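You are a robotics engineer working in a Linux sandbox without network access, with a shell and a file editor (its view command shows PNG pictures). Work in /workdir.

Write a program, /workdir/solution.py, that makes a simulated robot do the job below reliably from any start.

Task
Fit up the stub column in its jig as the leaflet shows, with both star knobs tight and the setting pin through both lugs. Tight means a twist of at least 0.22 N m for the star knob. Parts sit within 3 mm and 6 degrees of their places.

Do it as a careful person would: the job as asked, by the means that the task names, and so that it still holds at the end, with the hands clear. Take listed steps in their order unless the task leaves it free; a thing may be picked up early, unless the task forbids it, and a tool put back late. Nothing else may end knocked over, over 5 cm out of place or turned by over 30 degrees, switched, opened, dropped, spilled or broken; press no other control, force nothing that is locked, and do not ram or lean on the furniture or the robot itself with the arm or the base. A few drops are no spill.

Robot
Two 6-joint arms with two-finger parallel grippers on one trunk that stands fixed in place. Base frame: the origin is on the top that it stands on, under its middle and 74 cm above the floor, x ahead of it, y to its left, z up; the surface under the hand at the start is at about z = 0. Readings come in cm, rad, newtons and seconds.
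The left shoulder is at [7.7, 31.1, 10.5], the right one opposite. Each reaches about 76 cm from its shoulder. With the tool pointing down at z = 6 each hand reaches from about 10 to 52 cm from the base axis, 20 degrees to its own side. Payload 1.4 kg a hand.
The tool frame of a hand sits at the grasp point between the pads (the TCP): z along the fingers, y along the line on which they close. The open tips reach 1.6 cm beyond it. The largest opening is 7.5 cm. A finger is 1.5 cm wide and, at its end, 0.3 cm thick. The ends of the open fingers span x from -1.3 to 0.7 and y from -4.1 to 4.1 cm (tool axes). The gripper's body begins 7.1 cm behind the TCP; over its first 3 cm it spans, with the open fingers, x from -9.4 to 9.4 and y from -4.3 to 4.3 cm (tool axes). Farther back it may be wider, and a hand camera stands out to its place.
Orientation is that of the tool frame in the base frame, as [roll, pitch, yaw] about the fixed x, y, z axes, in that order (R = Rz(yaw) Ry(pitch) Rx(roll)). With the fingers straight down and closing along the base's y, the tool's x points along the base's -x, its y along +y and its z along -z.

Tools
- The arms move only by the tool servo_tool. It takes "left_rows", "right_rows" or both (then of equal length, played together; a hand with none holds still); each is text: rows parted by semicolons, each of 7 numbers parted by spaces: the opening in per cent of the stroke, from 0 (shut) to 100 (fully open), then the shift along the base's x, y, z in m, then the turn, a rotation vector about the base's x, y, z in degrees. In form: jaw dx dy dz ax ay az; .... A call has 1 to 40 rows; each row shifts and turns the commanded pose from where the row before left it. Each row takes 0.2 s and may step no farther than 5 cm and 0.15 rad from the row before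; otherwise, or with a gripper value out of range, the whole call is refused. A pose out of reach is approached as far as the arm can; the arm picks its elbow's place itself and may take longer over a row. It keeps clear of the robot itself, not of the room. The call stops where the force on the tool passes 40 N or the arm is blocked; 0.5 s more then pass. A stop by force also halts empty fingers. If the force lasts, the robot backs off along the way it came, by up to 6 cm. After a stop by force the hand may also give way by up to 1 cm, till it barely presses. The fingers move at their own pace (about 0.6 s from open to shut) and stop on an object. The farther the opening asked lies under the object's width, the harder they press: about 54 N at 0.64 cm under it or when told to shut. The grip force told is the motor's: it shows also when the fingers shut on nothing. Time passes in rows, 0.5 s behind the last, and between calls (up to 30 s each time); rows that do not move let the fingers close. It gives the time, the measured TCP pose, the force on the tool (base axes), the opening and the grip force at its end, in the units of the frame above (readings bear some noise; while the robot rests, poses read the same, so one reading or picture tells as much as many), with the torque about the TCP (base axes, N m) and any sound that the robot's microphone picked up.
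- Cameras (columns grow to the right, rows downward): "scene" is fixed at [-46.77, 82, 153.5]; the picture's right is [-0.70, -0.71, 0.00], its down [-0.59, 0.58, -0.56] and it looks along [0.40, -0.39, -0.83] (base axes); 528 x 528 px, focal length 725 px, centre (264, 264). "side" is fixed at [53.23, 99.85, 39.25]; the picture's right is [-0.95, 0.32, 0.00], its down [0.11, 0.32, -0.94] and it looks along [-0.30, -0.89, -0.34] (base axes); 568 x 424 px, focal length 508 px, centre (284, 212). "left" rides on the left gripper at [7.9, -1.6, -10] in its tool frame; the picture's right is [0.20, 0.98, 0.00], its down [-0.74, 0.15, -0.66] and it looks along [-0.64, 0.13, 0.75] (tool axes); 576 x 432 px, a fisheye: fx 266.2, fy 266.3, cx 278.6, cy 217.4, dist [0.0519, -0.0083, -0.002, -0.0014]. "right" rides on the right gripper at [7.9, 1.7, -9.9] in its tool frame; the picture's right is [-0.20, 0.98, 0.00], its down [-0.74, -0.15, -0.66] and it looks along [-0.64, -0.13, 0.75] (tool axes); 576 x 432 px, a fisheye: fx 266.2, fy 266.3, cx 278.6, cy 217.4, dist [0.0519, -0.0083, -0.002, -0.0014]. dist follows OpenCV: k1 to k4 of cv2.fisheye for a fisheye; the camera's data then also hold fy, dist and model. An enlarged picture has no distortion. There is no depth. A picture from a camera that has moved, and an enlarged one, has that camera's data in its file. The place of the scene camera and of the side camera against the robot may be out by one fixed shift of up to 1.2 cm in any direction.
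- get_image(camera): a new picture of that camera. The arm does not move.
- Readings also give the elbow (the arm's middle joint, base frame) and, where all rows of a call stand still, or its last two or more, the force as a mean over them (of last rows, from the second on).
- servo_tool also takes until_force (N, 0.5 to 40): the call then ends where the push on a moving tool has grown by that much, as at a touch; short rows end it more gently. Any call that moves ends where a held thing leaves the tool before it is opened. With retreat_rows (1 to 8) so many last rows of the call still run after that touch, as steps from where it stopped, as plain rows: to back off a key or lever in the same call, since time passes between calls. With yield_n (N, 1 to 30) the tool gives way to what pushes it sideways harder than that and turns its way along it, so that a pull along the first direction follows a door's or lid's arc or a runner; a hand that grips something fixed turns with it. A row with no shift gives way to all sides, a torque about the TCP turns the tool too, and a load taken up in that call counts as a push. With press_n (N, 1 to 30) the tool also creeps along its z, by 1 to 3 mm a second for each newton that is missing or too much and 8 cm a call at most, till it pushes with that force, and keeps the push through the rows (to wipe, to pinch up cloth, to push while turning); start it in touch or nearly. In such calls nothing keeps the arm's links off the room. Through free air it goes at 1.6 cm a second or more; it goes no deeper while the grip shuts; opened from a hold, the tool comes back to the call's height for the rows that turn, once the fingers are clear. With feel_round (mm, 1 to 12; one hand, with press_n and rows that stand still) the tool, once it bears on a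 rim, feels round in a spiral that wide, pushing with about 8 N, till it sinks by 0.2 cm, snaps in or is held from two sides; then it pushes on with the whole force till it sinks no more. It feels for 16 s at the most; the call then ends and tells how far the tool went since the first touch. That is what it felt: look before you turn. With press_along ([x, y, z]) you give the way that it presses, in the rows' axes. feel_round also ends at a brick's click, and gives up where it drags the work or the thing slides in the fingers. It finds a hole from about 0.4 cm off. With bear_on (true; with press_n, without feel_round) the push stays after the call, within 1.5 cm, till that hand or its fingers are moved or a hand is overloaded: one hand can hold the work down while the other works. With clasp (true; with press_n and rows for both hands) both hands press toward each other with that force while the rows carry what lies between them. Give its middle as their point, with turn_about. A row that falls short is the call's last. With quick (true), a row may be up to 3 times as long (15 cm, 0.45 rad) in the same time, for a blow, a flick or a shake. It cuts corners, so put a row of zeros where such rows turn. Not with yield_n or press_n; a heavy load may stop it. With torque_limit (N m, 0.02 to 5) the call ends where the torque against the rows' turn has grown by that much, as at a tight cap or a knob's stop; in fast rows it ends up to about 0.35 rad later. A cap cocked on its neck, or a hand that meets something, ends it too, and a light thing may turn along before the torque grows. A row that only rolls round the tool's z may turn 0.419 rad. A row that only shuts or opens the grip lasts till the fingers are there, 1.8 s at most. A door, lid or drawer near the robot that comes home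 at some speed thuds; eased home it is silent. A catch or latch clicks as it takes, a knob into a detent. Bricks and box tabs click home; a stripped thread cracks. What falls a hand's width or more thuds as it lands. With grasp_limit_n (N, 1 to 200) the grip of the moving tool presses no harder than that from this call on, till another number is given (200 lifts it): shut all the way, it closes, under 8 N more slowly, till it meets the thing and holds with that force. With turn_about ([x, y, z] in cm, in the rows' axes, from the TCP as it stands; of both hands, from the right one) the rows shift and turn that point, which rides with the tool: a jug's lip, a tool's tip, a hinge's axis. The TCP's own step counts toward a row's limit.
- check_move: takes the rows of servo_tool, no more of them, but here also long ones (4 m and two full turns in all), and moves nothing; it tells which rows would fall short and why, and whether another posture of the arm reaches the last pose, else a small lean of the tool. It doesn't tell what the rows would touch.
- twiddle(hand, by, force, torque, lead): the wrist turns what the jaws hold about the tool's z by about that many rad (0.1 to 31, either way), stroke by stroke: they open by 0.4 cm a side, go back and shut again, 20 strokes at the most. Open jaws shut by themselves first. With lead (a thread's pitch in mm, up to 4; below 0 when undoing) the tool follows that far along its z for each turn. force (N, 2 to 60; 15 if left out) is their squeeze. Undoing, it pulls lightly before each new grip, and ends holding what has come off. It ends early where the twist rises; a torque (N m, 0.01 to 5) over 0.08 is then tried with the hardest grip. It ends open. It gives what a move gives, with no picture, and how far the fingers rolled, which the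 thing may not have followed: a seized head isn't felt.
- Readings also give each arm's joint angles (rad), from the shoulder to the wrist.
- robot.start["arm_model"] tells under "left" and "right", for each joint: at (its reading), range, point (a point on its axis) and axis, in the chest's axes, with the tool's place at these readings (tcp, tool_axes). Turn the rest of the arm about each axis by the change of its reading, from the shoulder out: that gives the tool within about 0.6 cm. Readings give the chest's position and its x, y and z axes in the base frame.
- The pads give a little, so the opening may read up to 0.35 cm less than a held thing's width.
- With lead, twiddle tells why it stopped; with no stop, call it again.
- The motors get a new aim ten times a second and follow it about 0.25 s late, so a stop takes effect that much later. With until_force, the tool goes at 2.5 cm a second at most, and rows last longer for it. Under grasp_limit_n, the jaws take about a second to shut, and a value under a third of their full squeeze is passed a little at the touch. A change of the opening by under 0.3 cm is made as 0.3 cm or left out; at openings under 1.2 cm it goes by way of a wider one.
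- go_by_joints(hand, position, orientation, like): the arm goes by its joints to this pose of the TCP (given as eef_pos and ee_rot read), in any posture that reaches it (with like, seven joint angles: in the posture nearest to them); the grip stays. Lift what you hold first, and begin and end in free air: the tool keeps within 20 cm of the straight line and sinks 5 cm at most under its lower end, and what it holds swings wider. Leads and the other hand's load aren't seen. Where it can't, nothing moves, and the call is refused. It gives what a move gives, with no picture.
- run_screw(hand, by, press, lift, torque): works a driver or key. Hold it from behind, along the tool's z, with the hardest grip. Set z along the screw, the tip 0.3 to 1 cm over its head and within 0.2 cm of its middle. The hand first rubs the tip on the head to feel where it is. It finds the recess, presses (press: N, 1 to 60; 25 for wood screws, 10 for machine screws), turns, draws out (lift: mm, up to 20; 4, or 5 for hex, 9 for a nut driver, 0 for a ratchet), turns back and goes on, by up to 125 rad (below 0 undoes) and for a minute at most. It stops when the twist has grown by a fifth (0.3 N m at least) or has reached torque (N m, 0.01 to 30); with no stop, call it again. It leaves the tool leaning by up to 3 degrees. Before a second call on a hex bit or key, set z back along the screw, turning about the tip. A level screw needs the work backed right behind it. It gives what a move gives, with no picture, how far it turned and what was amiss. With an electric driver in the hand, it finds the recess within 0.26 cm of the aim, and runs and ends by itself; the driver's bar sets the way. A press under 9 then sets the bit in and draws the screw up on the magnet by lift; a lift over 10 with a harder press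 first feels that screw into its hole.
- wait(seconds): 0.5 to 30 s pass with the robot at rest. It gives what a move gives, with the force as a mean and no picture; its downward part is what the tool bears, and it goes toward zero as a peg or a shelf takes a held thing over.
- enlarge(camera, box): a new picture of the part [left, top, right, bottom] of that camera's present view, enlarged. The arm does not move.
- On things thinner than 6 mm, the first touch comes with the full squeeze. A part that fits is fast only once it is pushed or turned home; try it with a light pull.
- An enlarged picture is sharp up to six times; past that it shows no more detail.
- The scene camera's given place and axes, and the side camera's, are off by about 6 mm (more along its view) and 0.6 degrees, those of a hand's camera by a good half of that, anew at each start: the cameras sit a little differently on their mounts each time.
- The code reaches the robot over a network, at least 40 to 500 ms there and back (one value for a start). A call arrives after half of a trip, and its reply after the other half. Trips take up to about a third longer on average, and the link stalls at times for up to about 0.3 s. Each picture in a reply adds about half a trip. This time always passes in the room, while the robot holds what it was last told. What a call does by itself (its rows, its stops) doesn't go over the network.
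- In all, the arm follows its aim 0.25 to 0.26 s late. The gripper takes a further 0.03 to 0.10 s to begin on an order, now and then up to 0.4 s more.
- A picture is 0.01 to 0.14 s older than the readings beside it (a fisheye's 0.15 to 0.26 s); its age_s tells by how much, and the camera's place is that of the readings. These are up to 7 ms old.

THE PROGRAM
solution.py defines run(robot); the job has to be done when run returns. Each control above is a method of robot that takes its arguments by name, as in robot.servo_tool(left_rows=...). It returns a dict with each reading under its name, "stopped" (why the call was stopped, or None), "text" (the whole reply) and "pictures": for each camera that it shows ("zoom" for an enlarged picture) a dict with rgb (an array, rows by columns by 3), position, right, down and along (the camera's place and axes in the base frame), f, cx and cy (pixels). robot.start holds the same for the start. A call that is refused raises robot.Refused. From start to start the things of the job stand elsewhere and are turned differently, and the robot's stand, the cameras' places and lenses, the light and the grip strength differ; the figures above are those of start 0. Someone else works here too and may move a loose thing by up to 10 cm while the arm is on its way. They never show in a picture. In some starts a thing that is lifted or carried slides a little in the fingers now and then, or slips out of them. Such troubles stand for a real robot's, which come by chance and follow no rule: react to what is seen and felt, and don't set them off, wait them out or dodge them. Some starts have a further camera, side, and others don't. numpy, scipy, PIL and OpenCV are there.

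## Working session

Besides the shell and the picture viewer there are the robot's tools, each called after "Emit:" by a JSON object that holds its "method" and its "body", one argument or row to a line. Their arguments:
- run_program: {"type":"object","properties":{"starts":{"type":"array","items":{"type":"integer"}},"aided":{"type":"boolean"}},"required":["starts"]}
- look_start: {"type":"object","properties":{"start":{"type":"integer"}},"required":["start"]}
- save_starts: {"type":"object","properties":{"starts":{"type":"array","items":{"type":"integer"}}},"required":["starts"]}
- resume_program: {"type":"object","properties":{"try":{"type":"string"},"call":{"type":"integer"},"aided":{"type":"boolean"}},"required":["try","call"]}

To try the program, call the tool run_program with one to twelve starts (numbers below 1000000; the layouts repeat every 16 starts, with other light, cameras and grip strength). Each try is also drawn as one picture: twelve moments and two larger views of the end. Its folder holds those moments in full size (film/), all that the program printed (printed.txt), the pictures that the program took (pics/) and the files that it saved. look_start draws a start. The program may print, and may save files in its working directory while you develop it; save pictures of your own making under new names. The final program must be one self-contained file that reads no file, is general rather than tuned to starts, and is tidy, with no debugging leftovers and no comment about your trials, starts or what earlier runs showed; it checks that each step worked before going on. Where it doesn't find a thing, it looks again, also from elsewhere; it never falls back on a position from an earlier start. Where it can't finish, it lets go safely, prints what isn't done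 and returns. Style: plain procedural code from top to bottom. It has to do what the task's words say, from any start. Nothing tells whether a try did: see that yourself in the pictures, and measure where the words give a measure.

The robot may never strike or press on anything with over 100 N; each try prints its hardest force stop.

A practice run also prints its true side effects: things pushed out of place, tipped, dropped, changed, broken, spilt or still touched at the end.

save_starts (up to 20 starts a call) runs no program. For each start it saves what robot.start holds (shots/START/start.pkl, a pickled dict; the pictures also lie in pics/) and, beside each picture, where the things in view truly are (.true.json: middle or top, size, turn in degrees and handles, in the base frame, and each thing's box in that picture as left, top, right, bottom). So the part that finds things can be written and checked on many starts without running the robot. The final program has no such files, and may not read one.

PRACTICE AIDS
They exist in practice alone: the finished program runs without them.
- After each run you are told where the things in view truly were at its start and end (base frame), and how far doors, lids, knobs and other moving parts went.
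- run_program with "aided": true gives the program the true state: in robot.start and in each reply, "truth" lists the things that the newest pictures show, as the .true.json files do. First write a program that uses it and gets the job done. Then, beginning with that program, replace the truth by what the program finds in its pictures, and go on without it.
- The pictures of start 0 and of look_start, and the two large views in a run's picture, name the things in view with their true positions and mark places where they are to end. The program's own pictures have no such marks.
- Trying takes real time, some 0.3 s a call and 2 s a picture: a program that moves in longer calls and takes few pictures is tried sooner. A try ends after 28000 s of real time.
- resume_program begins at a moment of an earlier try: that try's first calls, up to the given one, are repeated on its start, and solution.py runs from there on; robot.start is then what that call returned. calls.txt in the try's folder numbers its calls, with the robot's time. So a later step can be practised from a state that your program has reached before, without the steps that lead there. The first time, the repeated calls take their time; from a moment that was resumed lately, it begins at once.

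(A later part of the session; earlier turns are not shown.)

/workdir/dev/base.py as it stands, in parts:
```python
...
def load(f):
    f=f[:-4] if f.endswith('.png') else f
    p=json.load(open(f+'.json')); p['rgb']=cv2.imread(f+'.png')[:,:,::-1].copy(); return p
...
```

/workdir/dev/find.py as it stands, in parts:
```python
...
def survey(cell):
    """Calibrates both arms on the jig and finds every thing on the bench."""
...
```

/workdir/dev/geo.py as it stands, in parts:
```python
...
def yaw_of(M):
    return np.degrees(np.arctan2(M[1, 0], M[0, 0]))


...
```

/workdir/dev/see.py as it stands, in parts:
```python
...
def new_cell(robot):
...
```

```bash
cd /workdir/dev; cat see.py find.py
```

```text
from arm import *

# ---------------------------------------------------------------- looking

def new_cell(robot):
    cell = {'robot': robot, 'now': robot.start, 'things': {}, 'views': [],
            'unseen': [block(55, 0, 90, 200, 0, 11), block(70, 0, 40, 200, 0, 30)]}
    for hand in SIDE:
        lens = robot.start['pictures'][hand]
        cell[hand] = {'offsets': np.zeros(6), 'drift': np.eye(4), 'jaw': STROKE, 'lens': lens,
                      'mount': inverse(tool_read(robot.start, hand)) @ camera_pose(lens),
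                      'mount doubt': doubt(0.4, 0.4, 0.6, 0.3, 0.3, 0.3)}
        cell['things'][hand] = node(None, tool_now(cell, hand))
    return cell


def wide_picture(cell, hand):
    return cell['robot'].get_image(camera=hand)['pictures'][hand]


def close_picture(cell, hand, points):
    """An enlarged picture round points that are given in the camera's frame."""
    lens = cell[hand]['lens']
    size = np.array(lens['rgb'].shape[1::-1])
    pixels = project(lens, points)
    low = np.clip(pixels.min(0) - 8, (60, 0), size - (120, 60))
    high = np.clip(pixels.max(0) + 8, low + 50, size - (60, 0))
    return cell['robot'].enlarge(camera=hand, box=[int(v) for v in (*low, *high)])['pictures']['zoom']


def share(n):
    """The part of a node's edges that the last fit found."""
    return n['matched'] / max(n['expected'], 10)


def calibrate_mount(cell, hand):
    """Finds the camera's true place on the gripper from the fingers' outline."""
    arm, opening = cell[hand], cell['now'][hand + '_grip_width']
    tips = [(0, side * (opening / 2 + 1.2), z) for side in BOTH for z in (2, -2)]
    picture = close_picture(cell, hand, apply(inverse(arm['mount']), tips))
    scene = {'camera': node(None, arm['mount'], root=arm['mount doubt']), 'fingers': node(None, np.eye(4), fingers_mesh(opening))}
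    search(scene, 'camera', picture, 'camera')
    fit(scene, [(picture, 'camera')], (8, 5, 3, 2))
    note('mount', hand, share(scene['fingers']), apply(inverse(placed(scene, 'camera')), (0, 0, 0)))
    if share(scene['fingers']) > 0.3:
        arm['mount'] = placed(scene, 'camera')
        arm['mount doubt'] = np.linalg.cholesky(scene['camera']['covariance'] + doubt(0.02, 0.02, 0.04, 0.02, 0.02, 0.02) ** 2)


def viewpoint(cell, hand, target, distance, roll=None, seed=0):
    """Joint angles from which the hand's camera looks down on a point from about that far."""
    rng, now = np.random.default_rng(seed), joints_now(cell, hand)
    choices = []
    for _ in range(900):
        slant, far, aside = abs(rng.normal(0, 30)), distance * rng.uniform(0.8, 1.25), rng.uniform((-32, -18), (-6, 18))
        eye = pose(target) @ turn('zxz', (rng.uniform(0, 360), 180 - slant, rng.uniform(0, 360))) @ shift(z=-far)
        q = joints_for(hand, eye @ turn('xy', aside) @ inverse(cell[hand]['mount']))
        if leeway(q) > 0.12 and q[2] > 0.5:
            cost = slant / 25 + 4 * abs(np.log(far / distance)) + (0.25 * np.abs(q - now).sum() if roll is None else abs(q[5] - roll))
            choices.append((cost, q))
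    balls, blocks = load_balls(cell, hand), obstacles(cell, hand)
    for _, q in sorted(choices, key=lambda choice: choice[0]):
        if clearance(cell, hand, q, balls, blocks)[0] > 3:
            return q
    return None


def view(cell, hand, target, distance, roll=None):
    """Goes to look at a point and keeps the picture; tells whether the arm could."""
    q = viewpoint(cell, hand, target, distance, roll, len(cell['views']))
    if q is not None:
        travel(cell, hand, q)
        cell['views'].append({'hand': hand, 'joints': joints_read(cell, hand), 'opening': cell['now'][hand + '_grip_width'],
                              'picture': wide_picture(cell, hand)})
    return q is not None


def tool_of(cell, seen):
    return links(seen['hand'], seen['joints'] + cell[seen['hand']]['offsets'])[-1]


def park(cell, hand):
    travel(cell, hand, np.array([SIDE[hand] * 0.5, -0.35, 1.75, 1.2, 0, 0]))
from see import *

# ---------------------------------------------------------------- finding things on the bench

CELL = 0.4
GROUND = np.stack(np.meshgrid(np.arange(-4, 100, CELL), np.arange(-75, 95, CELL)), -1)

# What rides on the two trays, in their frames.
LOADS = {'rest': {'sole': shift(0, -5.25, 2), 'head': shift(0, 7.75, 2)},
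         'holder': {**{f'gusset {k + 1}': flat(-4.25, 7.5 - 5 * k, 2, 180) for k in range(4)},
                    **{f'lug {k + 1}': shift(4.25, 7.5 - 5 * k, 2) for k in range(2)}, 'pin': shift(4.25, -5.5, 3.45)}}

# How a thing shows from above: its colour, at which heights, where, and the turn after which it looks the same.
SIGNS = {'jig': ('grey', [2], [oblong(0, 0, 19, 30)], 180),
         'leaflet': ('grey', [0.3], [oblong(1.2, 0, 2, 42)], 150),
         'rest': ('grey', [2.6], [oblong(0, -5.25, 13, 13), oblong(0, 7.75, 9.4, 5.6)], 360),
         'holder': ('brass', [3.45], [oblong(4.25, -5.5, 8.4, 1.2)], 360),
         'post': ('red', [1.5, 5, 8.5], [oblong(0, 0, 5, 5)], 90),
         'strap': ('black', [0.8], [oblong(0, 0, 7, 2.4)], 180),
         'knob': ('red', [2], [circle(0, 0, 1.8)], 7.5)}


def colour_maps(cell, seen):
    """Sorts a picture's pixels by how they differ from the bench's wood; 'clear' leaves out the gripper."""
    if 'colours' not in seen:
        picture, mount = seen['picture'], cell[seen['hand']]['mount']
        height, width = picture['rgb'].shape[:2]
        clear = in_picture(picture, np.stack(np.meshgrid(np.arange(width), np.arange(height)), -1)).astype(np.uint8)
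        for triangle in joined([fingers_mesh(seen['opening'], 0.15), PALM])['triangles']:
            rim = np.linspace(triangle, np.roll(triangle, -1, 0), 6).transpose(1, 0, 2).reshape(-1, 3)
            cv2.fillPoly(clear, [project(picture, apply(inverse(mount), rim)).astype(np.int32)], 0)
        r, g, b = np.log(cv2.GaussianBlur(picture['rgb'].astype(np.float32), (0, 0), 0.8) + 6).transpose(2, 0, 1)
        values = np.stack([r - g, g - b, g], -1)
        likely = (clear > 0) & (values[..., 1] > 0.2) & (values[..., 0] < 0.6) & (values[..., 2] > 4.1)
        red, yellow, light = (values - np.median(values[likely if likely.any() else clear > 0], 0)).transpose(2, 0, 1)
        grey = np.clip((-yellow - red - 0.2) / 0.2, 0, 1)
        seen['colours'] = {'clear': clear.astype(np.float32), 'grey': grey, 'black': grey * np.clip((-light - 0.2) / 0.3, 0, 1),
                           'wood': (np.abs(red) < 0.15) & (np.abs(yellow) < 0.15), 'red': np.clip((red - 0.25) / 0.2, 0, 1),
                           'brass': np.clip((yellow - 0.3) / 0.3, 0, 1) * (red < 0.5)}
    return seen['colours']


def plan_view(cell, views, colour, level):
    """The bench from above at one height: 1 where the views show the colour, -1 where not, 0 where unseen."""
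    total, weight = 0, 1e-7
    for seen in views:
        P = apply(inverse(tool_of(cell, seen) @ cell[seen['hand']]['mount']), np.dstack([GROUND, np.full(GROUND.shape[:2], level)]))
        pixels = (project(seen['picture'], P) - 0.5).astype(np.float32)
        shown, clear = (cv2.remap(colour_maps(cell, seen)[key].astype(np.float32), pixels, None, cv2.INTER_LINEAR) for key in (colour, 'clear'))
        trust = clear * (P[..., 2] > 0) / np.linalg.norm(P, axis=2) ** 3
        total, weight = total + trust * (2 * shown - 1), weight + trust
    return (total / weight).astype(np.float32)


def bench_top(cell):
    """Which cells of the ground lie on the bench: the hull of its largest stretch of wood."""
    wood = cv2.morphologyEx((plan_view(cell, cell['views'], 'wood', 0) > 0.3).astype(np.uint8), cv2.MORPH_OPEN, np.ones((7, 7)))
    patches = [c for c in cv2.findContours(wood, cv2.RETR_EXTERNAL, cv2.CHAIN_APPROX_SIMPLE)[0] if cv2.contourArea(c) > 2000]
    if not patches:
        return np.ones_like(wood)
    return cv2.fillConvexPoly(np.zeros_like(wood), cv2.convexHull(np.vstack(patches)), 1)


def taken(cell, without=()):
    """Which cells of the ground lie under the robot's stand or a known thing."""
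    mask = np.zeros(GROUND.shape[:2], np.uint8)
    for back, half in zip(*obstacles(dict(cell, unseen=[]), without=without)):
        corners = apply(inverse(back), np.array(list(itertools.product(BOTH, repeat=3))) * (half + 0.3))
        cv2.fillConvexPoly(mask, cv2.convexHull(((corners[:, :2] - GROUND[0, 0]) / CELL).round().astype(np.int32)), 1)
    return mask > 0


def candidates(cell, views, kind, count, without=()):
    """The poses at which the plan view is most like the thing's sign, each with its score."""
    colour, levels, patches, period = SIGNS[kind]
    plan = np.min([plan_view(cell, views, colour, level) for level in levels], 0)
    plan[taken(cell, without)] = -0.5
    half = int(np.abs(np.vstack(patches)).max() * 1.3 / CELL) + 6
    yaws, scores = np.arange(0, period, 3 if half > 40 else 7.5) - period // 2, []
    for yaw in yaws:
        inside = np.zeros((2 * half + 1, 2 * half + 1), np.uint8)
        for patch in patches:
            cv2.fillPoly(inside, [np.round((patch @ turn('z', yaw)[:2, :2].T / CELL + half) * 16).astype(np.int32)], 1, shift=4)
        ring = cv2.dilate(inside, cv2.getStructuringElement(cv2.MORPH_ELLIPSE, (9, 9))) - inside
        if kind == 'leaflet':
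            back, aside = ((np.indices(inside.shape).T - half) @ turn('z', yaw)[:2, :2] * CELL).T.transpose(0, 2, 1)
            ring = ring * (back < 1.5) * np.where(np.abs(aside) > 21, 8, 1)
        scores.append(cv2.filter2D(plan, -1, (inside / inside.sum() - ring / ring.sum()).astype(np.float32) / 2))
    scores, found = np.array(scores) * cv2.erode(cell['bench'], np.ones((9, 9)), borderValue=0), []
    for _ in range(count):
        k, row, column = np.unravel_index(scores.argmax(), scores.shape)
        found.append((flat(*GROUND[row, column], 0, yaws[k]), scores[k, row, column]))
        alike = np.abs(wrap(yaws - yaws[k], period)) < 91
        scores[alike, max(row - 8, 0):row + 9, max(column - 8, 0):column + 9] = -1
    return found


def scene_of(cell, hand, tool, opening, things, unsure):
    """The things, with the hand at a pose about as unsure as given, its fingers and its camera."""
    scene = {name: dict(n, u=np.zeros(6)) for name, n in things.items()}
    scene[hand] = node(None, tool, root=unsure)
    scene['fingers'] = node(hand, np.eye(4), joined([fingers_mesh(opening, 0.05), PALM]), traced=False)
    scene['camera'] = node(hand, cell[hand]['mount'])
    return scene


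def calibrate_joints(cell, jig):
    """Finds the joints' offsets and the jig's pose from all the views that show the jig."""
    sightings = []
    for seen in cell['views']:
        hand = seen['hand']
        if 'on jig' not in seen:
            scene = scene_of(cell, hand, tool_of(cell, seen), seen['opening'], {'jig': node(None, jig, MESH['jig'])}, doubt(1, 1, 0.6, 3, 3, 3))
            seen['on jig'] = None
            if len(outline(scene, seen['picture'], 'camera', 5)['own']) > 130:
                search(scene, hand, seen['picture'], 'camera')
                fit(scene, [(seen['picture'], 'camera')], (6, 4, 3, 2))
                note('jig view', hand, share(scene['jig']), scene['jig']['expected'])
                if share(scene['jig']) > 0.45:
                    spread = 4 * scene[hand]['covariance'] + doubt(0.07, 0.07, 0.07, 0.15, 0.15, 0.15) ** 2
                    seen['on jig'] = inverse(jig) @ placed(scene, hand), np.linalg.inv(np.linalg.cholesky(spread))
        if seen['on jig']:
            sightings.append((hand, seen['joints'], *seen['on jig']))

    def misses(x):
        offsets, M = dict(zip(SIDE, x[:12].reshape(2, 6))), jig @ flat(x[12], x[13], 0, x[14])
        rows = [weight @ to_twist(inverse(M @ tool) @ links(hand, q + offsets[hand])[-1]) for hand, q, tool, weight in sightings]
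        return np.concatenate(rows + [np.degrees(x[:12]) / np.tile([0.5, 0.7, 1, 4, 4, 4], 2), x[12:] / 5])

    x = least_squares(misses, np.zeros(15), loss='soft_l1').x
    for hand, offsets in zip(SIDE, x[:12].reshape(2, 6)):
        cell[hand]['offsets'] = offsets
    note('offsets', np.degrees(x[:12]), 'rms', np.sqrt(np.mean(misses(x) ** 2)))
    return jig @ flat(x[12], x[13], 0, x[14]), {hand: sum(s[0] == hand for s in sightings) for hand in SIDE}


def group(name, M):
    """The nodes of a thing at a pose, with what it bears."""
    nodes = {name: node(None, M, MESH[kind_of(name)])}
    return nodes | {part: node(name, at, MESH[kind_of(part)]) for part, at in LOADS.get(name, {}).items()}


def confirm(cell, views, name, M):
    """Fits a candidate to the two views that show most of it; gives its pose and the share of its edges found."""
    scenes = []
    for seen in views:
        scene = scene_of(cell, seen['hand'], tool_of(cell, seen), seen['opening'], group(name, M), doubt(0.2, 0.2, 0.2, 0.3, 0.3, 0.3))
        scenes.append((len(outline(scene, seen['picture'], 'camera', 3)['own']), scene, seen['picture']))
    results = [(M, 0.0)]
    for count, scene, picture in sorted(scenes, key=lambda entry: -entry[0])[:2]:
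        if count > 15:
            scene[name]['root'] = doubt(0.8, 0.8, yaw={'knob': 20, 'post': 25, 'strap': 6}.get(kind_of(name), 2.5))
            search(scene, name, picture, 'camera', count=500)
            fit(scene, [(picture, 'camera')], (4, 3, 2), 3)
            nodes = [scene[part] for part in group(name, M)]
            results.append((placed(scene, name), sum(n['matched'] for n in nodes) / max(sum(n['expected'] for n in nodes), 15)))
    return max(results, key=lambda result: result[1])


def locate(cell, name, views):
    """Enters a thing among the known ones if the views show it; tells whether they do."""
    found = []
    for M, score in candidates(cell, views, kind_of(name), 3):
        if score > 0.35:
            M, edges = confirm(cell, views, name, M)
            found += [(score * edges, M)] if edges > 0.4 else []
    note('locate', name, [(round(float(s), 2), M[:2, 3]) for s, M in found])
    if found:
        cell['things'].update(group(name, max(found, key=lambda entry: entry[0])[1]))
    return bool(found)


def survey(cell):
    """Calibrates both arms on the jig and finds every thing on the bench."""
    for hand in SIDE:
        glide(cell, hand, shift(-2, 0, 5) @ tool_now(cell, hand) @ turn('y', -12), 2)
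        park(cell, hand)
    for spots in ([(32, 14), (32, -4)], [(40, 30), (40, -25)], [(22, 0), (22, 10)]):
        for hand, spot in zip(SIDE, spots):
            view(cell, hand, (*spot, 0), 36)
            calibrate_mount(cell, hand)
            park(cell, hand)
        cell['bench'] = bench_top(cell)
        jig, score = candidates(cell, cell['views'], 'jig', 1)[0]
        if score > 0.55:
            break
    else:
        raise Trouble('the jig was not found')
    for hand, spots in zip(SIDE, ([(24, 48), (46, 52), (62, 40)], [(24, -14), (46, -22), (34, -42)])):
        for roll, distance in ((1.4, 30), (0.0, 26), (-1.2, 30), (0.0, 38)):
            view(cell, hand, jig[:3, 3] + (0, 4 * SIDE[hand], 2), distance, roll * SIDE[hand])
        for spot in spots:
            view(cell, hand, (*spot, 0), 36)
        calibrate_mount(cell, hand)
        park(cell, hand)
    jig, counts = calibrate_joints(cell, jig)
    if min(counts.values()) < 2:
        raise Trouble('the arms could not be calibrated on the jig')
    cell['things'].update(group('jig', jig))
    missing = ['rest', 'holder', 'leaflet', 'post', 'strap 1', 'strap 2', 'knob 1', 'knob 2']
    for spots in ([], [(30, 70), (50, 0)], [(12, 50), (12, -8)], [(50, 25), (58, -35)], [(15, 18), (15, -50)], [(60, 65), (35, 5)]):
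        for hand, spot in zip(SIDE, spots):
            view(cell, hand, (*spot, 0), 33)
            park(cell, hand)
        cell['bench'] = bench_top(cell)
        missing = [name for name in missing if not locate(cell, name, cell['views'])]
        if not missing:
            cell['unseen'] = []
            return
    raise Trouble('not found: ' + ', '.join(missing))
```

```bash
cd /workdir/dev; cat plan.py t4.py dbg.py m.py; cat ../solution.py; ls ../shots ../pics | head -50
```

```text
from find import *

# ---------------------------------------------------------------- choosing hands and grips

def grip(x, y, z, heading, lean, width, spare, cost):
    """A way to hold a thing: the middle of the fingers' ends in the thing's frame, and the hand's slant."""
    return {'tool': aimed((x, y, z), heading, lean) @ shift(z=-1.6), 'lean': lean, 'width': width,
            'opening': min(width + 2 * spare, STROKE), 'cost': cost}


def sine(degrees):
    return np.sin(np.radians(degrees))


GRIPS = {
    'sole': [grip(-0.3 + 0.5 * sine(a), side * 4.525, 0.05 + 0.4 * sine(a), 0, a, 3.95, 0.8, a / 8) for a in (0, 10, 20, 30) for side in BOTH],
    'head': [grip(-0.4 + 1.2 * sine(a), 0, -0.45 + 0.4 * sine(a), 0, a, 5.6, 0.7, a / 30) for a in (0, 12, 24, 36, 45)],
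    'strap': [grip(-0.4 + sine(a), 0, 0.15 + 0.4 * sine(a), 0, a, 2.4, 0.7, a / 30) for a in (0, 12, 24, 34, 42)]
    + [grip(0, -0.4 + sine(a), 0.15 + 0.4 * sine(a), 90, a, 7.0, 0.3, 5 + a / 30) for a in (20, 34, 42)],
    'knob': [grip(0.9 * sine(a), 0, 0.5, 0, a, 3.4, 0.9, a / 30) for a in (0, 12, 24, 36, 44)],
    'post': [grip(x, 0, z, 0, a, 5.0, 1.0, abs(a - 15) / 30) for x, z, a in
             ((-0.6, 6.8, 0), (0, 6.8, 15), (0.6, 6.8, 30), (1.1, 6.8, 45), (1.3, 7.0, 60), (0.2, 7.6, 76), (-0.8, 7.8, 80))],
    'gusset': [grip(-0.85, 0, 2.7, 180, a, 0.6, 0.6, abs(a - 45) / 15) for a in (38, 45, 54)]
    + [grip(-0.6, 0, 3.2, 0, a, 0.6, 0.6, 1 - a / 15) for a in (0, -10)],
    'lug': [grip(-0.5 + 1.8 * sine(a), 0, 1.6 + 0.6 * sine(a), 0, a, 0.6, 0.5, a / 45) for a in (0, 15, 30, 45, 58)],
    'pin': [grip(-0.65, 0, -0.55, 0, a, 1.2, 0.5, abs(a - 45) / 20) for a in (32, 45, 56)] + [grip(-0.5, 0, -0.6, 180, 0, 1.2, 0.5, 1.5)]}
GRIPS['post'] += [dict(g, tool=turn('z', 90) @ g['tool']) for g in GRIPS['post']]

# The turns that leave a thing looking the same.
ALIKE = {kind: [turn('z', a) for a in range(0, 360, step)] for kind, step in
         {'sole': 90, 'head': 180, 'strap': 180, 'knob': 60, 'post': 180, 'gusset': 360, 'lug': 180}.items()}
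ALIKE['pin'] = [turn('xz', (roll, a)) for a in (0, 180) for roll in (0, -15, 15, -30, 30, -45, 45, -60, 60)]
LIFT = {'sole': 3.5, 'head': 3, 'strap': 3.5, 'knob': 3.5, 'post': 4.5, 'gusset': 4.5, 'lug': 3.5, 'pin': 3}
PIN_SHORT = 1.9


def station(parent, at, **marks):
    return {'parent': parent, 'at': at, **marks}


def where(cell, place):
    return placed(cell['things'], place['parent']) @ place['at']


def stances(kind, place, M):
    """The poses that a thing at M passes through at a station: the lowest first, the one to travel to last."""
    if place.get('threaded'):
        return [M @ shift(-PIN_SHORT), shift(z=1) @ M @ shift(-8)]
    return [M, shift(z=LIFT[kind]) @ M]


def ways_at(cell, name, place, hands=SIDE, grips=None):
    """For each hand and grip that can serve a station: the cost, and the best of the thing's like poses there."""
    kind, ways = kind_of(name), {}
    for hand in hands:
        blocks = obstacles(cell, without=[name])
        for k, g in enumerate(grips or GRIPS[kind]):
            tries = []
            for alike in ALIKE[kind]:
                tools = [M @ g['tool'] for M in stances(kind, place, where(cell, place) @ alike)]
                q = [joints_for(hand, tool) for tool in tools]
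                room, askew = min(leeway(angles) for angles in q), abs(tools[0][2, 1])
                if room > 0.04 and (askew < 0.1 or place.get('threaded')) and not (place.get('screwed') and g['lean']):
                    cost = g['cost'] / 2 + 0.12 / room + 0.2 / q[0][2] ** 2 + 0.4 * abs(q[0][4]) + 0.2 * abs(q[0][5]) + askew
                    tries.append((cost, q, tools, alike))
            for cost, q, tools, alike in sorted(tries, key=lambda entry: entry[0])[:4]:
                q = np.linspace(*q, 8)[1:] if place.get('threaded') else np.linspace(*q, 12)[[1, 6, 11]]
                gap = clearance(cell, hand, q, hand_balls(hand, g['opening']), blocks).min()
                if gap > 0.1 and cost + 0.3 / gap < ways.get((hand, k), (np.inf,))[0]:
                    ways[hand, k] = cost + 0.3 / gap, alike
    return ways


def cheapest(here, there):
    """The cost of the best single carry between two stations, and its hand and grip."""
    return min(((here[key][0] + there[key][0], key) for key in here if key in there), default=(np.inf, None))


def free_spots(cell, name, goal):
    """Stations on the bare bench, the handiest first."""
    room = cv2.distanceTransform((cell['bench'] * ~taken(cell, [name])).astype(np.uint8), cv2.DIST_L2, 5) * CELL
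    spots = GROUND[::9, ::9][room[::9, ::9] > 4.5]
    reach = np.linalg.norm(spots[:, None] - [(6, 30), (6, -30)], axis=2)
    spots = spots[(reach.min(1) > 18) & (reach.min(1) < 44)]
    ends = [where(cell, place)[:2, 3] for place in (cell['things'][name], goal)]
    spots = sorted(spots, key=lambda spot: 0.3 * np.linalg.norm(spot - ends[0]) + np.linalg.norm(spot - ends[1]))
    period = 360 // len(ALIKE[kind_of(name)])
    return [station(None, flat(*spot, 0, yaw)) for spot in spots[:60:2] for yaw in range(0, period, 45)]


def choose(cell, name, goal, stops=None):
    """The first carry of the best way to the goal: its cost, hand, grip, pose at the start, station and pose there."""
    here, there = ways_at(cell, name, cell['things'][name]), ways_at(cell, name, goal)
    best, key = cheapest(here, there)
    place, ways = goal, there
    if best > 7 and here and there:
        for count, stop in enumerate(free_spots(cell, name, goal) if stops is None else stops):
            via = ways_at(cell, name, stop)
            (first, first_key), (second, _) = cheapest(here, via), cheapest(via, there)
            if first + second < best and second < cheapest(here, there)[0] - 1:
                best, key, place, ways = first + second, first_key, stop, via
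            if best < 8 + count / 4:
                break
    if key is None:
        return {'cost': np.inf}
    return {'cost': best, 'hand': key[0], 'grip': GRIPS[kind_of(name)][key[1]], 'from': here[key][1], 'place': place, 'to': ways[key][1]}


GOALS = {'sole': [station('jig', shift(z=2))],
         'strap': [station('jig', flat(a * 4.5, a * 9, 2.6, 90)) for a in BOTH],
         'knob': [station('jig', shift(a * 4.5, a * 9, 3.6), screwed=True) for a in BOTH],
         'post': [station('sole', turn('z', 90))],
         'gusset': [station('sole', turn('z', a) @ shift(4.5, 0, 0.6)) for a in range(0, 360, 90)],
         'head': [station('post', shift(z=10))],
         'lug': [station('head', shift(0, a * 1.6, 0.6)) for a in BOTH],
         'pin': [station('head', flat(0, 0, 3.2, 90), threaded=True)]}
from plan import *
import json,glob,sys
JP={0:(32.5,14.6),1:(32.8,-1.5),2:(31.6,23.4),3:(33.8,24),4:(26.2,5.5),5:(32.1,16.1),6:(30.4,4.2),7:(31.4,4.8),8:(31.6,15),9:(31.6,15.6),10:(33.6,5),11:(34.8,26),12:(31,-5.8),13:(39.8,15.6),14:(33.6,14.8),15:(31.8,14.4)}
def layout(i):
    class R: start=pickle.load(open(f'/workdir/shots/{i}/start.pkl','rb'))
    cell=new_cell(R); cell['unseen']=[]; cell['bench']=((GROUND[...,0]>0)&(GROUND[...,0]<70)&(abs(GROUND[...,1])<55)).astype(np.uint8)
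    th={}
    for f in glob.glob(f'/workdir/shots/{i}/pics/*.true.json'):
        for t in json.load(open(f))['things']: th[(t['name'],tuple(t['centre']))]=t
    L=lambda n:[flat(*t['centre'][:2],0,t['yaw']) for t in th.values() if t['name']==n]
    T=cell['things']; J=flat(*JP[i],0,-45 if i==13 else 0); T.update(group('jig',J))
    T.update(group('rest',L('plate rest')[0]))
    T.update(group('holder',L('setting pin')[0]@turn('z',90)@shift(-4.25,5.5)))
    T.update(group('leaflet',flat(43,-13,0,-6) if i==12 else J@shift(22,0)))
    T.update(group('post',L('square post')[0]))
    for k in(0,1): T.update(group(f'strap {k+1}',L('clamp strap')[k])); T.update(group(f'knob {k+1}',L('star knob')[k]))
    return cell
if __name__=='__main__':
  for i in (map(int,sys.argv[1:]) if sys.argv[1:] else range(16)):
    cell=layout(i); T=cell['things']; out=[]; t0=time.time()
    for kind,goals in GOALS.items():
        names=[n for n in T if kind_of(n)==kind]; goals=list(goals)
        while goals:
            plans=[min(((choose(cell,n,g,[] if kind in('gusset','lug','pin') else None),n) for n in names),key=lambda e:e[0]['cost']) for g in goals]
            k=int(np.argmax([p['cost'] for p,n in plans])); goal=goals.pop(k); p,n=plans[k]
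            if kind=='gusset' and p['cost']>7: p,n=min(((choose(cell,n,goal,goals),n) for n in names),key=lambda e:e[0]['cost'])
            names.remove(n); s=''
            for leg in range(3):
                if p['cost']==np.inf: s+='FAIL'; break
                s+=f"{p['hand'][0]}{p['grip']['lean']}({p['cost']:.0f})"
                if p['place'] is goal: break
                T[n].update(p['place']); s+='>'; p=choose(cell,n,goal,goals if kind=='gusset' else None)
            T[n].update(parent=goal['parent'],at=goal['at']); out.append(kind[:2]+':'+s)
    print(i,' '.join(out),f'{time.time()-t0:.0f}s',flush=True)
from parts import *
from meas import sheet
np.set_printoptions(precision=3,suppress=True,linewidth=170)
def overlay(scene,pic,cam,sp=3):
    im=pic['rgb'][:,:,::-1].copy(); s=outline(scene,pic,cam,sp)
    cols=[(0,255,0),(0,255,255),(255,0,255),(255,255,0),(0,128,255)]; names=list(scene)
    for o,(u,v) in zip(s['owner'],s['pixels']): im[int(v),int(u)]=cols[names.index(o)%5]
    return im
import sys, cv2, numpy as np
# montage: out cols files...
out=sys.argv[1]; cols=int(sys.argv[2]); fs=sys.argv[3:]
ims=[cv2.imread(f) for f in fs]
h=max(i.shape[0] for i in ims); w=max(i.shape[1] for i in ims)
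rows=(len(ims)+cols-1)//cols
M=np.zeros((rows*h,cols*w,3),np.uint8)
for k,(i,f) in enumerate(zip(ims,fs)):
    r,c=divmod(k,cols); M[r*h:r*h+i.shape[0],c*w:c*w+i.shape[1]]=i
    cv2.putText(M,f.split('/')[-1][:-4],(c*w+4,r*h+14),0,0.5,(0,255,255),1)
cv2.imwrite(out,M)
import sys; sys.path.insert(0,'/workdir/dev')
from see import *
def run(robot):
    cell=new_cell(robot)
    for hand in SIDE:
        glide(cell,hand,shift(-2,0,5)@tool_now(cell,hand)@turn('y',-12),2)
    for hand in SIDE: park(cell,hand); note(hand,tool_now(cell,hand)[:3,3])
    for hand,T in (('left',[(32,12),(48,18),(22,48),(45,50),(30,68),(62,45)]),('right',[(32,0),(48,-5),(25,-15),(45,-30),(25,-45)])):
        for k,t in enumerate(T):
            t0=time.time()
            ok=view(cell,hand,(*t,0),36); note(hand,t,ok,joints_now(cell,hand),(tool_now(cell,hand)@cell[hand]['mount'])[:3,3],time.time()-t0)
            if k in(0,2,3): calibrate_mount(cell,hand)
        park(cell,hand)
    del cell['robot']
    pickle.dump(cell,open('cell.pkl','wb'))
../pics:

../shots:
0
1
10
11
12
13
14
15
2
3
4
5
6
7
8
9
```

View /workdir/start0/pics/000_scene.png

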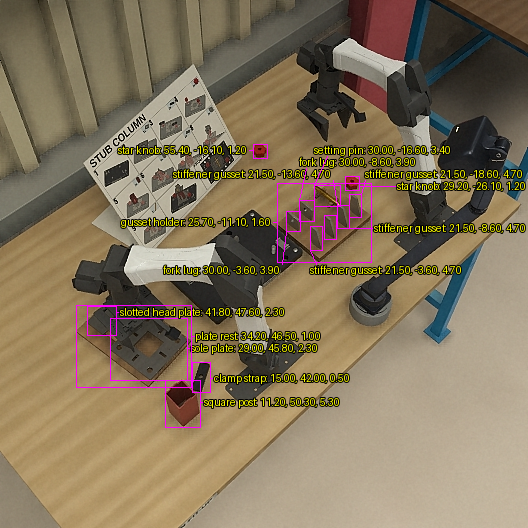

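```bash
cd /workdir; head -12 runs/008_start18/calls.txt; ls runs/008_start18; cat > dev/devtools.py <<'EOF'
# dev only: call counting, checkpoints, overlays
import pickle, copy, os, glob, cv2, numpy as np
class Counted:
    def __init__(self, robot, calls=0):
        self._r, self.calls, self.start, self.Refused = robot, calls, robot.start, robot.Refused
    def __getattr__(self, name):
        f = getattr(self._r, name)
        def call(**kw):
            self.calls += 1
            return f(**kw)
        return call
def slim(picture):
    return {k: v for k, v in picture.items() if k not in ('gradients', 'maps')}
def checkpoint(cell, label):
    c = {k: v for k, v in cell.items() if k != 'robot'}
    c['views'] = [dict({k: v for k, v in s.items() if k != 'colours'}, picture=slim(s['picture'])) for s in cell['views']]
    c['now'] = {k: v for k, v in cell['now'].items() if k != 'pictures'}
    c['calls'] = cell['robot'].calls
    pickle.dump(c, open(f'cell_{label}.pkl'.replace(' ', ''), 'wb'))
    with open('log.txt', 'a') as f: print('== checkpoint', label, 'call', c['calls'], 'time', cell['now']['time'], file=f)
def restore(robot, path):
    cell = pickle.load(open(path, 'rb'))
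    cell['robot'] = Counted(robot, cell['calls'])
    return cell
EOF
cat > solution.py <<'EOF'
import sys; sys.path.insert(0,'/workdir/dev')
from plan import *
from devtools import *
def run(robot):
    cell=new_cell(Counted(robot))
    t0=time.time()
    try:
        survey(cell)
    except Trouble as e:
        print('trouble',e)
    checkpoint(cell,'survey')
    for n,t in cell['things'].items():
        if t['parent'] is None and n not in SIDE: print(n,t['at'][:3,3],round(yaw_of(t['at'])),end='; ')
    print(time.time()-t0)
EOF
```

```text
1 1.9 s servo_tool
2 3.8 s servo_tool
3 6.7 s servo_tool
4 9.5 s servo_tool
5 14.1 s servo_tool
6 14.2 s get_image
7 14.5 s enlarge
8 17.3 s servo_tool
9 17.5 s get_image
10 22.3 s servo_tool
11 22.5 s get_image
12 22.7 s enlarge
calls.txt
cell.pkl
film
film.png
log.txt
pics
printed.txt
solution.py
```

Emit:
{"method": "run_program", "body": {
  "starts": [0,8]
}}

```text
start 0: the program ran to its end; ended at 156 s after 53 calls; force stops 0; side effects: none; picture: runs/009_start0/film.png
truly, at the start (base frame, cm): sole plate middle [29.0, 45.8, 2.3], turned -82.0 degrees; slotted head plate middle [41.8, 47.6, 2.3], turned -82.0 degrees; square post middle [11.2, 50.3, 5.3], turned 179.0 degrees; stiffener gusset middle [21.5, -3.6, 4.7], turned 180.0 degrees; stiffener gusset middle [21.5, -8.6, 4.7], turned 180.0 degrees; stiffener gusset middle [21.5, -13.6, 4.7], turned 180.0 degrees; stiffener gusset middle [21.5, -18.6, 4.7], turned 180.0 degrees; fork lug middle [30.0, -3.6, 3.9], turned 180.0 degrees; fork lug middle [30.0, -8.6, 3.9], turned 180.0 degrees; setting pin middle [30.0, -16.6, 3.4], turned -90.0 degrees; clamp strap middle [15.0, 42.0, 0.5], turned 122.0 degrees; clamp strap middle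 [54.9, 44.9, 0.5], turned 66.0 degrees; star knob middle [29.2, -26.1, 1.2], turned -121.0 degrees; star knob middle [55.4, -16.1, 1.2], turned -68.0 degrees; plate rest middle [34.2, 46.5, 1.0], turned -82.0 degrees; gusset holder middle [25.7, -11.1, 1.6], turned -90.0 degrees
truly, at the end (base frame, cm): sole plate middle [29.0, 45.8, 2.3], turned -82.0 degrees; slotted head plate middle [41.8, 47.6, 2.3], turned -82.0 degrees; square post middle [11.2, 50.3, 5.3], turned 179.0 degrees; stiffener gusset middle [21.5, -3.6, 4.7], turned 180.0 degrees; stiffener gusset middle [21.5, -8.6, 4.7], turned 180.0 degrees; stiffener gusset middle [21.5, -13.6, 4.7], turned 180.0 degrees; stiffener gusset middle [21.5, -18.6, 4.7], turned 180.0 degrees; fork lug middle [30.0, -3.6, 3.9], turned 180.0 degrees; fork lug middle [30.0, -8.6, 3.9], turned 180.0 degrees; setting pin middle [30.0, -16.6, 3.4], turned -90.0 degrees; clamp strap middle [15.0, 42.0, 0.5], turned 122.0 degrees; clamp strap middle [54.9, 44.9, 0.5], turned 66.0 degrees; star knob middle [29.2, -26.1, 1.2], turned -121.0 degrees; star knob middle [55.4, -16.1, 1.2], turned -68.0 degrees; plate rest middle [34.2, 46.5, 1.0], turned -82.0 degrees; gusset holder middle [25.7, -11.1, 1.6], turned -90.0 degrees
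jig [32.4  14.98  0.  ] 0; rest [34.63 46.45  0.  ] -82; holder [ 25.62 -11.31   0.  ] 0; leaflet [53.95  9.03  0.  ] 11; post [11.46 50.68  0.  ] 0; strap 1 [15.27 42.38  0.  ] -58; knob 1 [ 29.31 -26.19   0.  ] -2; knob 2 [ 54.75 -16.74   0.  ] -8; strap 2 [ 9.07 87.34  0.  ] -73; 75.46960783004761

start 8: the program ran to its end; ended at 125 s after 48 calls; force stops 0; side effects: none; picture: runs/009_start8/film.png
truly, at the start (base frame, cm): sole plate middle [33.1, 40.3, 2.3], turned -93.0 degrees; slotted head plate middle [46.1, 39.6, 2.3], turned -93.0 degrees; square post middle [13.9, 47.8, 5.3], turned -38.0 degrees; stiffener gusset middle [25.3, -6.2, 4.7], turned 165.0 degrees; stiffener gusset middle [24.0, -11.0, 4.7], turned 165.0 degrees; stiffener gusset middle [22.7, -15.8, 4.7], turned 165.0 degrees; stiffener gusset middle [21.4, -20.7, 4.7], turned 165.0 degrees; fork lug middle [33.4, -8.3, 3.9], turned 165.0 degrees; fork lug middle [32.1, -13.2, 3.9], turned 165.0 degrees; setting pin middle [30.1, -20.9, 3.4], turned -105.0 degrees; clamp strap middle [22.8, 62.2, 0.5], turned -65.0 degrees; clamp strap middle [44.5, 55.7, 0.5], turned 30.0 degrees; star knob middle [47.3, 5.1, 1.2], turned -92.0 degrees; star knob middle [55.1, -23.4, 1.2], turned -156.0 degrees; plate rest middle [38.4, 40.0, 1.0], turned -93.0 degrees; gusset holder middle [27.4, -14.5, 1.6], turned -105.0 degrees
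truly, at the end (base frame, cm): sole plate middle [33.1, 40.3, 2.3], turned -93.0 degrees; slotted head plate middle [46.1, 39.6, 2.3], turned -93.0 degrees; square post middle [13.9, 47.8, 5.3], turned -38.0 degrees; stiffener gusset middle [25.3, -6.2, 4.7], turned 165.0 degrees; stiffener gusset middle [24.0, -11.0, 4.7], turned 165.0 degrees; stiffener gusset middle [22.7, -15.8, 4.7], turned 165.0 degrees; stiffener gusset middle [21.4, -20.7, 4.7], turned 165.0 degrees; fork lug middle [33.4, -8.3, 3.9], turned 165.0 degrees; fork lug middle [32.1, -13.2, 3.9], turned 165.0 degrees; setting pin middle [30.1, -20.9, 3.4], turned -105.0 degrees; clamp strap middle [22.8, 62.2, 0.5], turned -65.0 degrees; clamp strap middle [44.5, 55.7, 0.5], turned 30.0 degrees; star knob middle [47.3, 5.1, 1.2], turned -92.0 degrees; star knob middle [55.1, -23.4, 1.2], turned -156.0 degrees; plate rest middle [38.4, 40.0, 1.0], turned -93.0 degrees; gusset holder middle [27.4, -14.5, 1.6], turned -105.0 degrees
jig [30.91 14.27  0.  ] -1; rest [38.33 39.13  0.  ] -95; holder [ 25.91 -15.43   0.  ] -16; leaflet [51.49  4.51  0.  ] 3; post [13.74 47.81  0.  ] -40; strap 1 [22.99 61.99  0.  ] -67; strap 2 [44.66 54.73  0.  ] 29; knob 1 [45.88  4.05  0.  ] 25; knob 2 [ 52.93 -25.17   0.  ] -7; 67.32389330863953
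```

```bash
cd /workdir; cat runs/009_start0/log.txt; echo; cat runs/009_start8/log.txt; tail -2 runs/009_start8/calls.txt; ls runs/009_start0/pics | head -40 | tr '\n' ' '
```

```text
mount left 0.77 [ 0.02 -0.68 12.22]
mount right 0.88 [-0.49 -0.6  12.07]
mount left 0.78 [ 0.02 -0.68 12.21]
mount right 0.85 [-0.49 -0.59 12.07]
jig view left 0.68 348.0
jig view right 0.77 250.0
jig view left 0.76 350.0
jig view left 0.76 288.0
jig view left 0.74 378.0
jig view left 0.73 304.0
jig view left 0.73 153.0
jig view left 0.79 224.0
jig view right 0.78 366.0
jig view right 0.73 360.0
jig view right 0.8 380.0
jig view right 0.78 326.0
jig view right 0.75 194.0
offsets [ 0.37 -0.38 -0.42 -0.45 -0.51 -0.58 -1.44  1.02 -1.29  1.1   2.68  0.93] rms 1.2
locate rest [(0.35, array([34.63, 46.45])), (0.25, array([24.15, 44.98])), (0.17, array([28.59, 51.03]))]
locate holder [(0.37, array([ 25.62, -11.31]))]
locate leaflet [(0.6, array([53.95,  9.03])), (0.34, array([54.97,  7.2 ])), (0.44, array([54.57,  9.  ]))]
locate post [(0.3, array([11.46, 50.68]))]
locate strap 1 [(0.49, array([15.27, 42.38]))]
locate strap 2 []
locate knob 1 [(0.68, array([ 29.31, -26.19])), (0.58, array([ 54.75, -16.74]))]
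locate knob 2 [(0.58, array([ 54.75, -16.74]))]
locate strap 2 [(0.38, array([ 9.07, 87.34]))]
== checkpoint survey call 53 time 156.2

mount left 0.85 [ 0.5  -0.45 12.77]
mount right 0.79 [ 0.17 -0.41 12.43]
mount left 0.75 [ 0.5  -0.45 12.77]
mount right 0.8 [ 0.17 -0.41 12.43]
jig view left 0.79 349.0
jig view right 0.75 227.0
jig view left 0.79 350.0
jig view left 0.82 287.0
jig view left 0.8 381.0
jig view left 0.79 309.0
jig view left 0.81 156.0
jig view left 0.73 169.0
jig view right 0.75 373.0
jig view right 0.74 364.0
jig view right 0.74 404.0
jig view right 0.76 349.0
jig view right 0.75 186.0
offsets [-1.67 -0.59  0.43  1.18 -0.15 -0.88 -0.84  0.66 -0.41  4.8  -1.8   4.39] rms 1.22
locate rest [(0.47, array([38.33, 39.13])), (0.22, array([33.46, 44.84])), (0.23, array([27.61, 40.17]))]
locate holder [(0.37, array([ 25.91, -15.43]))]
locate leaflet [(0.61, array([51.49,  4.51])), (0.51, array([51.85,  2.85])), (0.38, array([51.48,  5.06]))]
locate post [(0.3, array([13.74, 47.81]))]
locate strap 1 [(0.64, array([22.99, 61.99])), (0.56, array([44.66, 54.73]))]
locate strap 2 [(0.56, array([44.66, 54.73]))]
locate knob 1 [(0.66, array([45.88,  4.05])), (0.4, array([ 52.93, -25.17]))]
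locate knob 2 [(0.4, array([ 52.93, -25.17]))]
== checkpoint survey call 48 time 125.2
47 118.8 s enlarge
48 125.2 s servo_tool
000_left.json 000_left.png 000_right.json 000_right.png 000_scene.json 000_scene.png 000_side.json 000_side.png 008_left.json 008_left.png 009_zoom.json 009_zoom.png 013_right.json 013_right.png 014_zoom.json 014_zoom.png 019_left.json 019_left.png 021_left.json 021_left.png 024_left.json 024_left.png 028_left.json 028_left.png 031_left.json 031_left.png 033_left.json 033_left.png 036_left.json 036_left.png 037_zoom.json 037_zoom.png 042_right.json 042_right.png 045_right.json 045_right.png 047_right.json 047_right.png 050_right.json 050_right.png 
```

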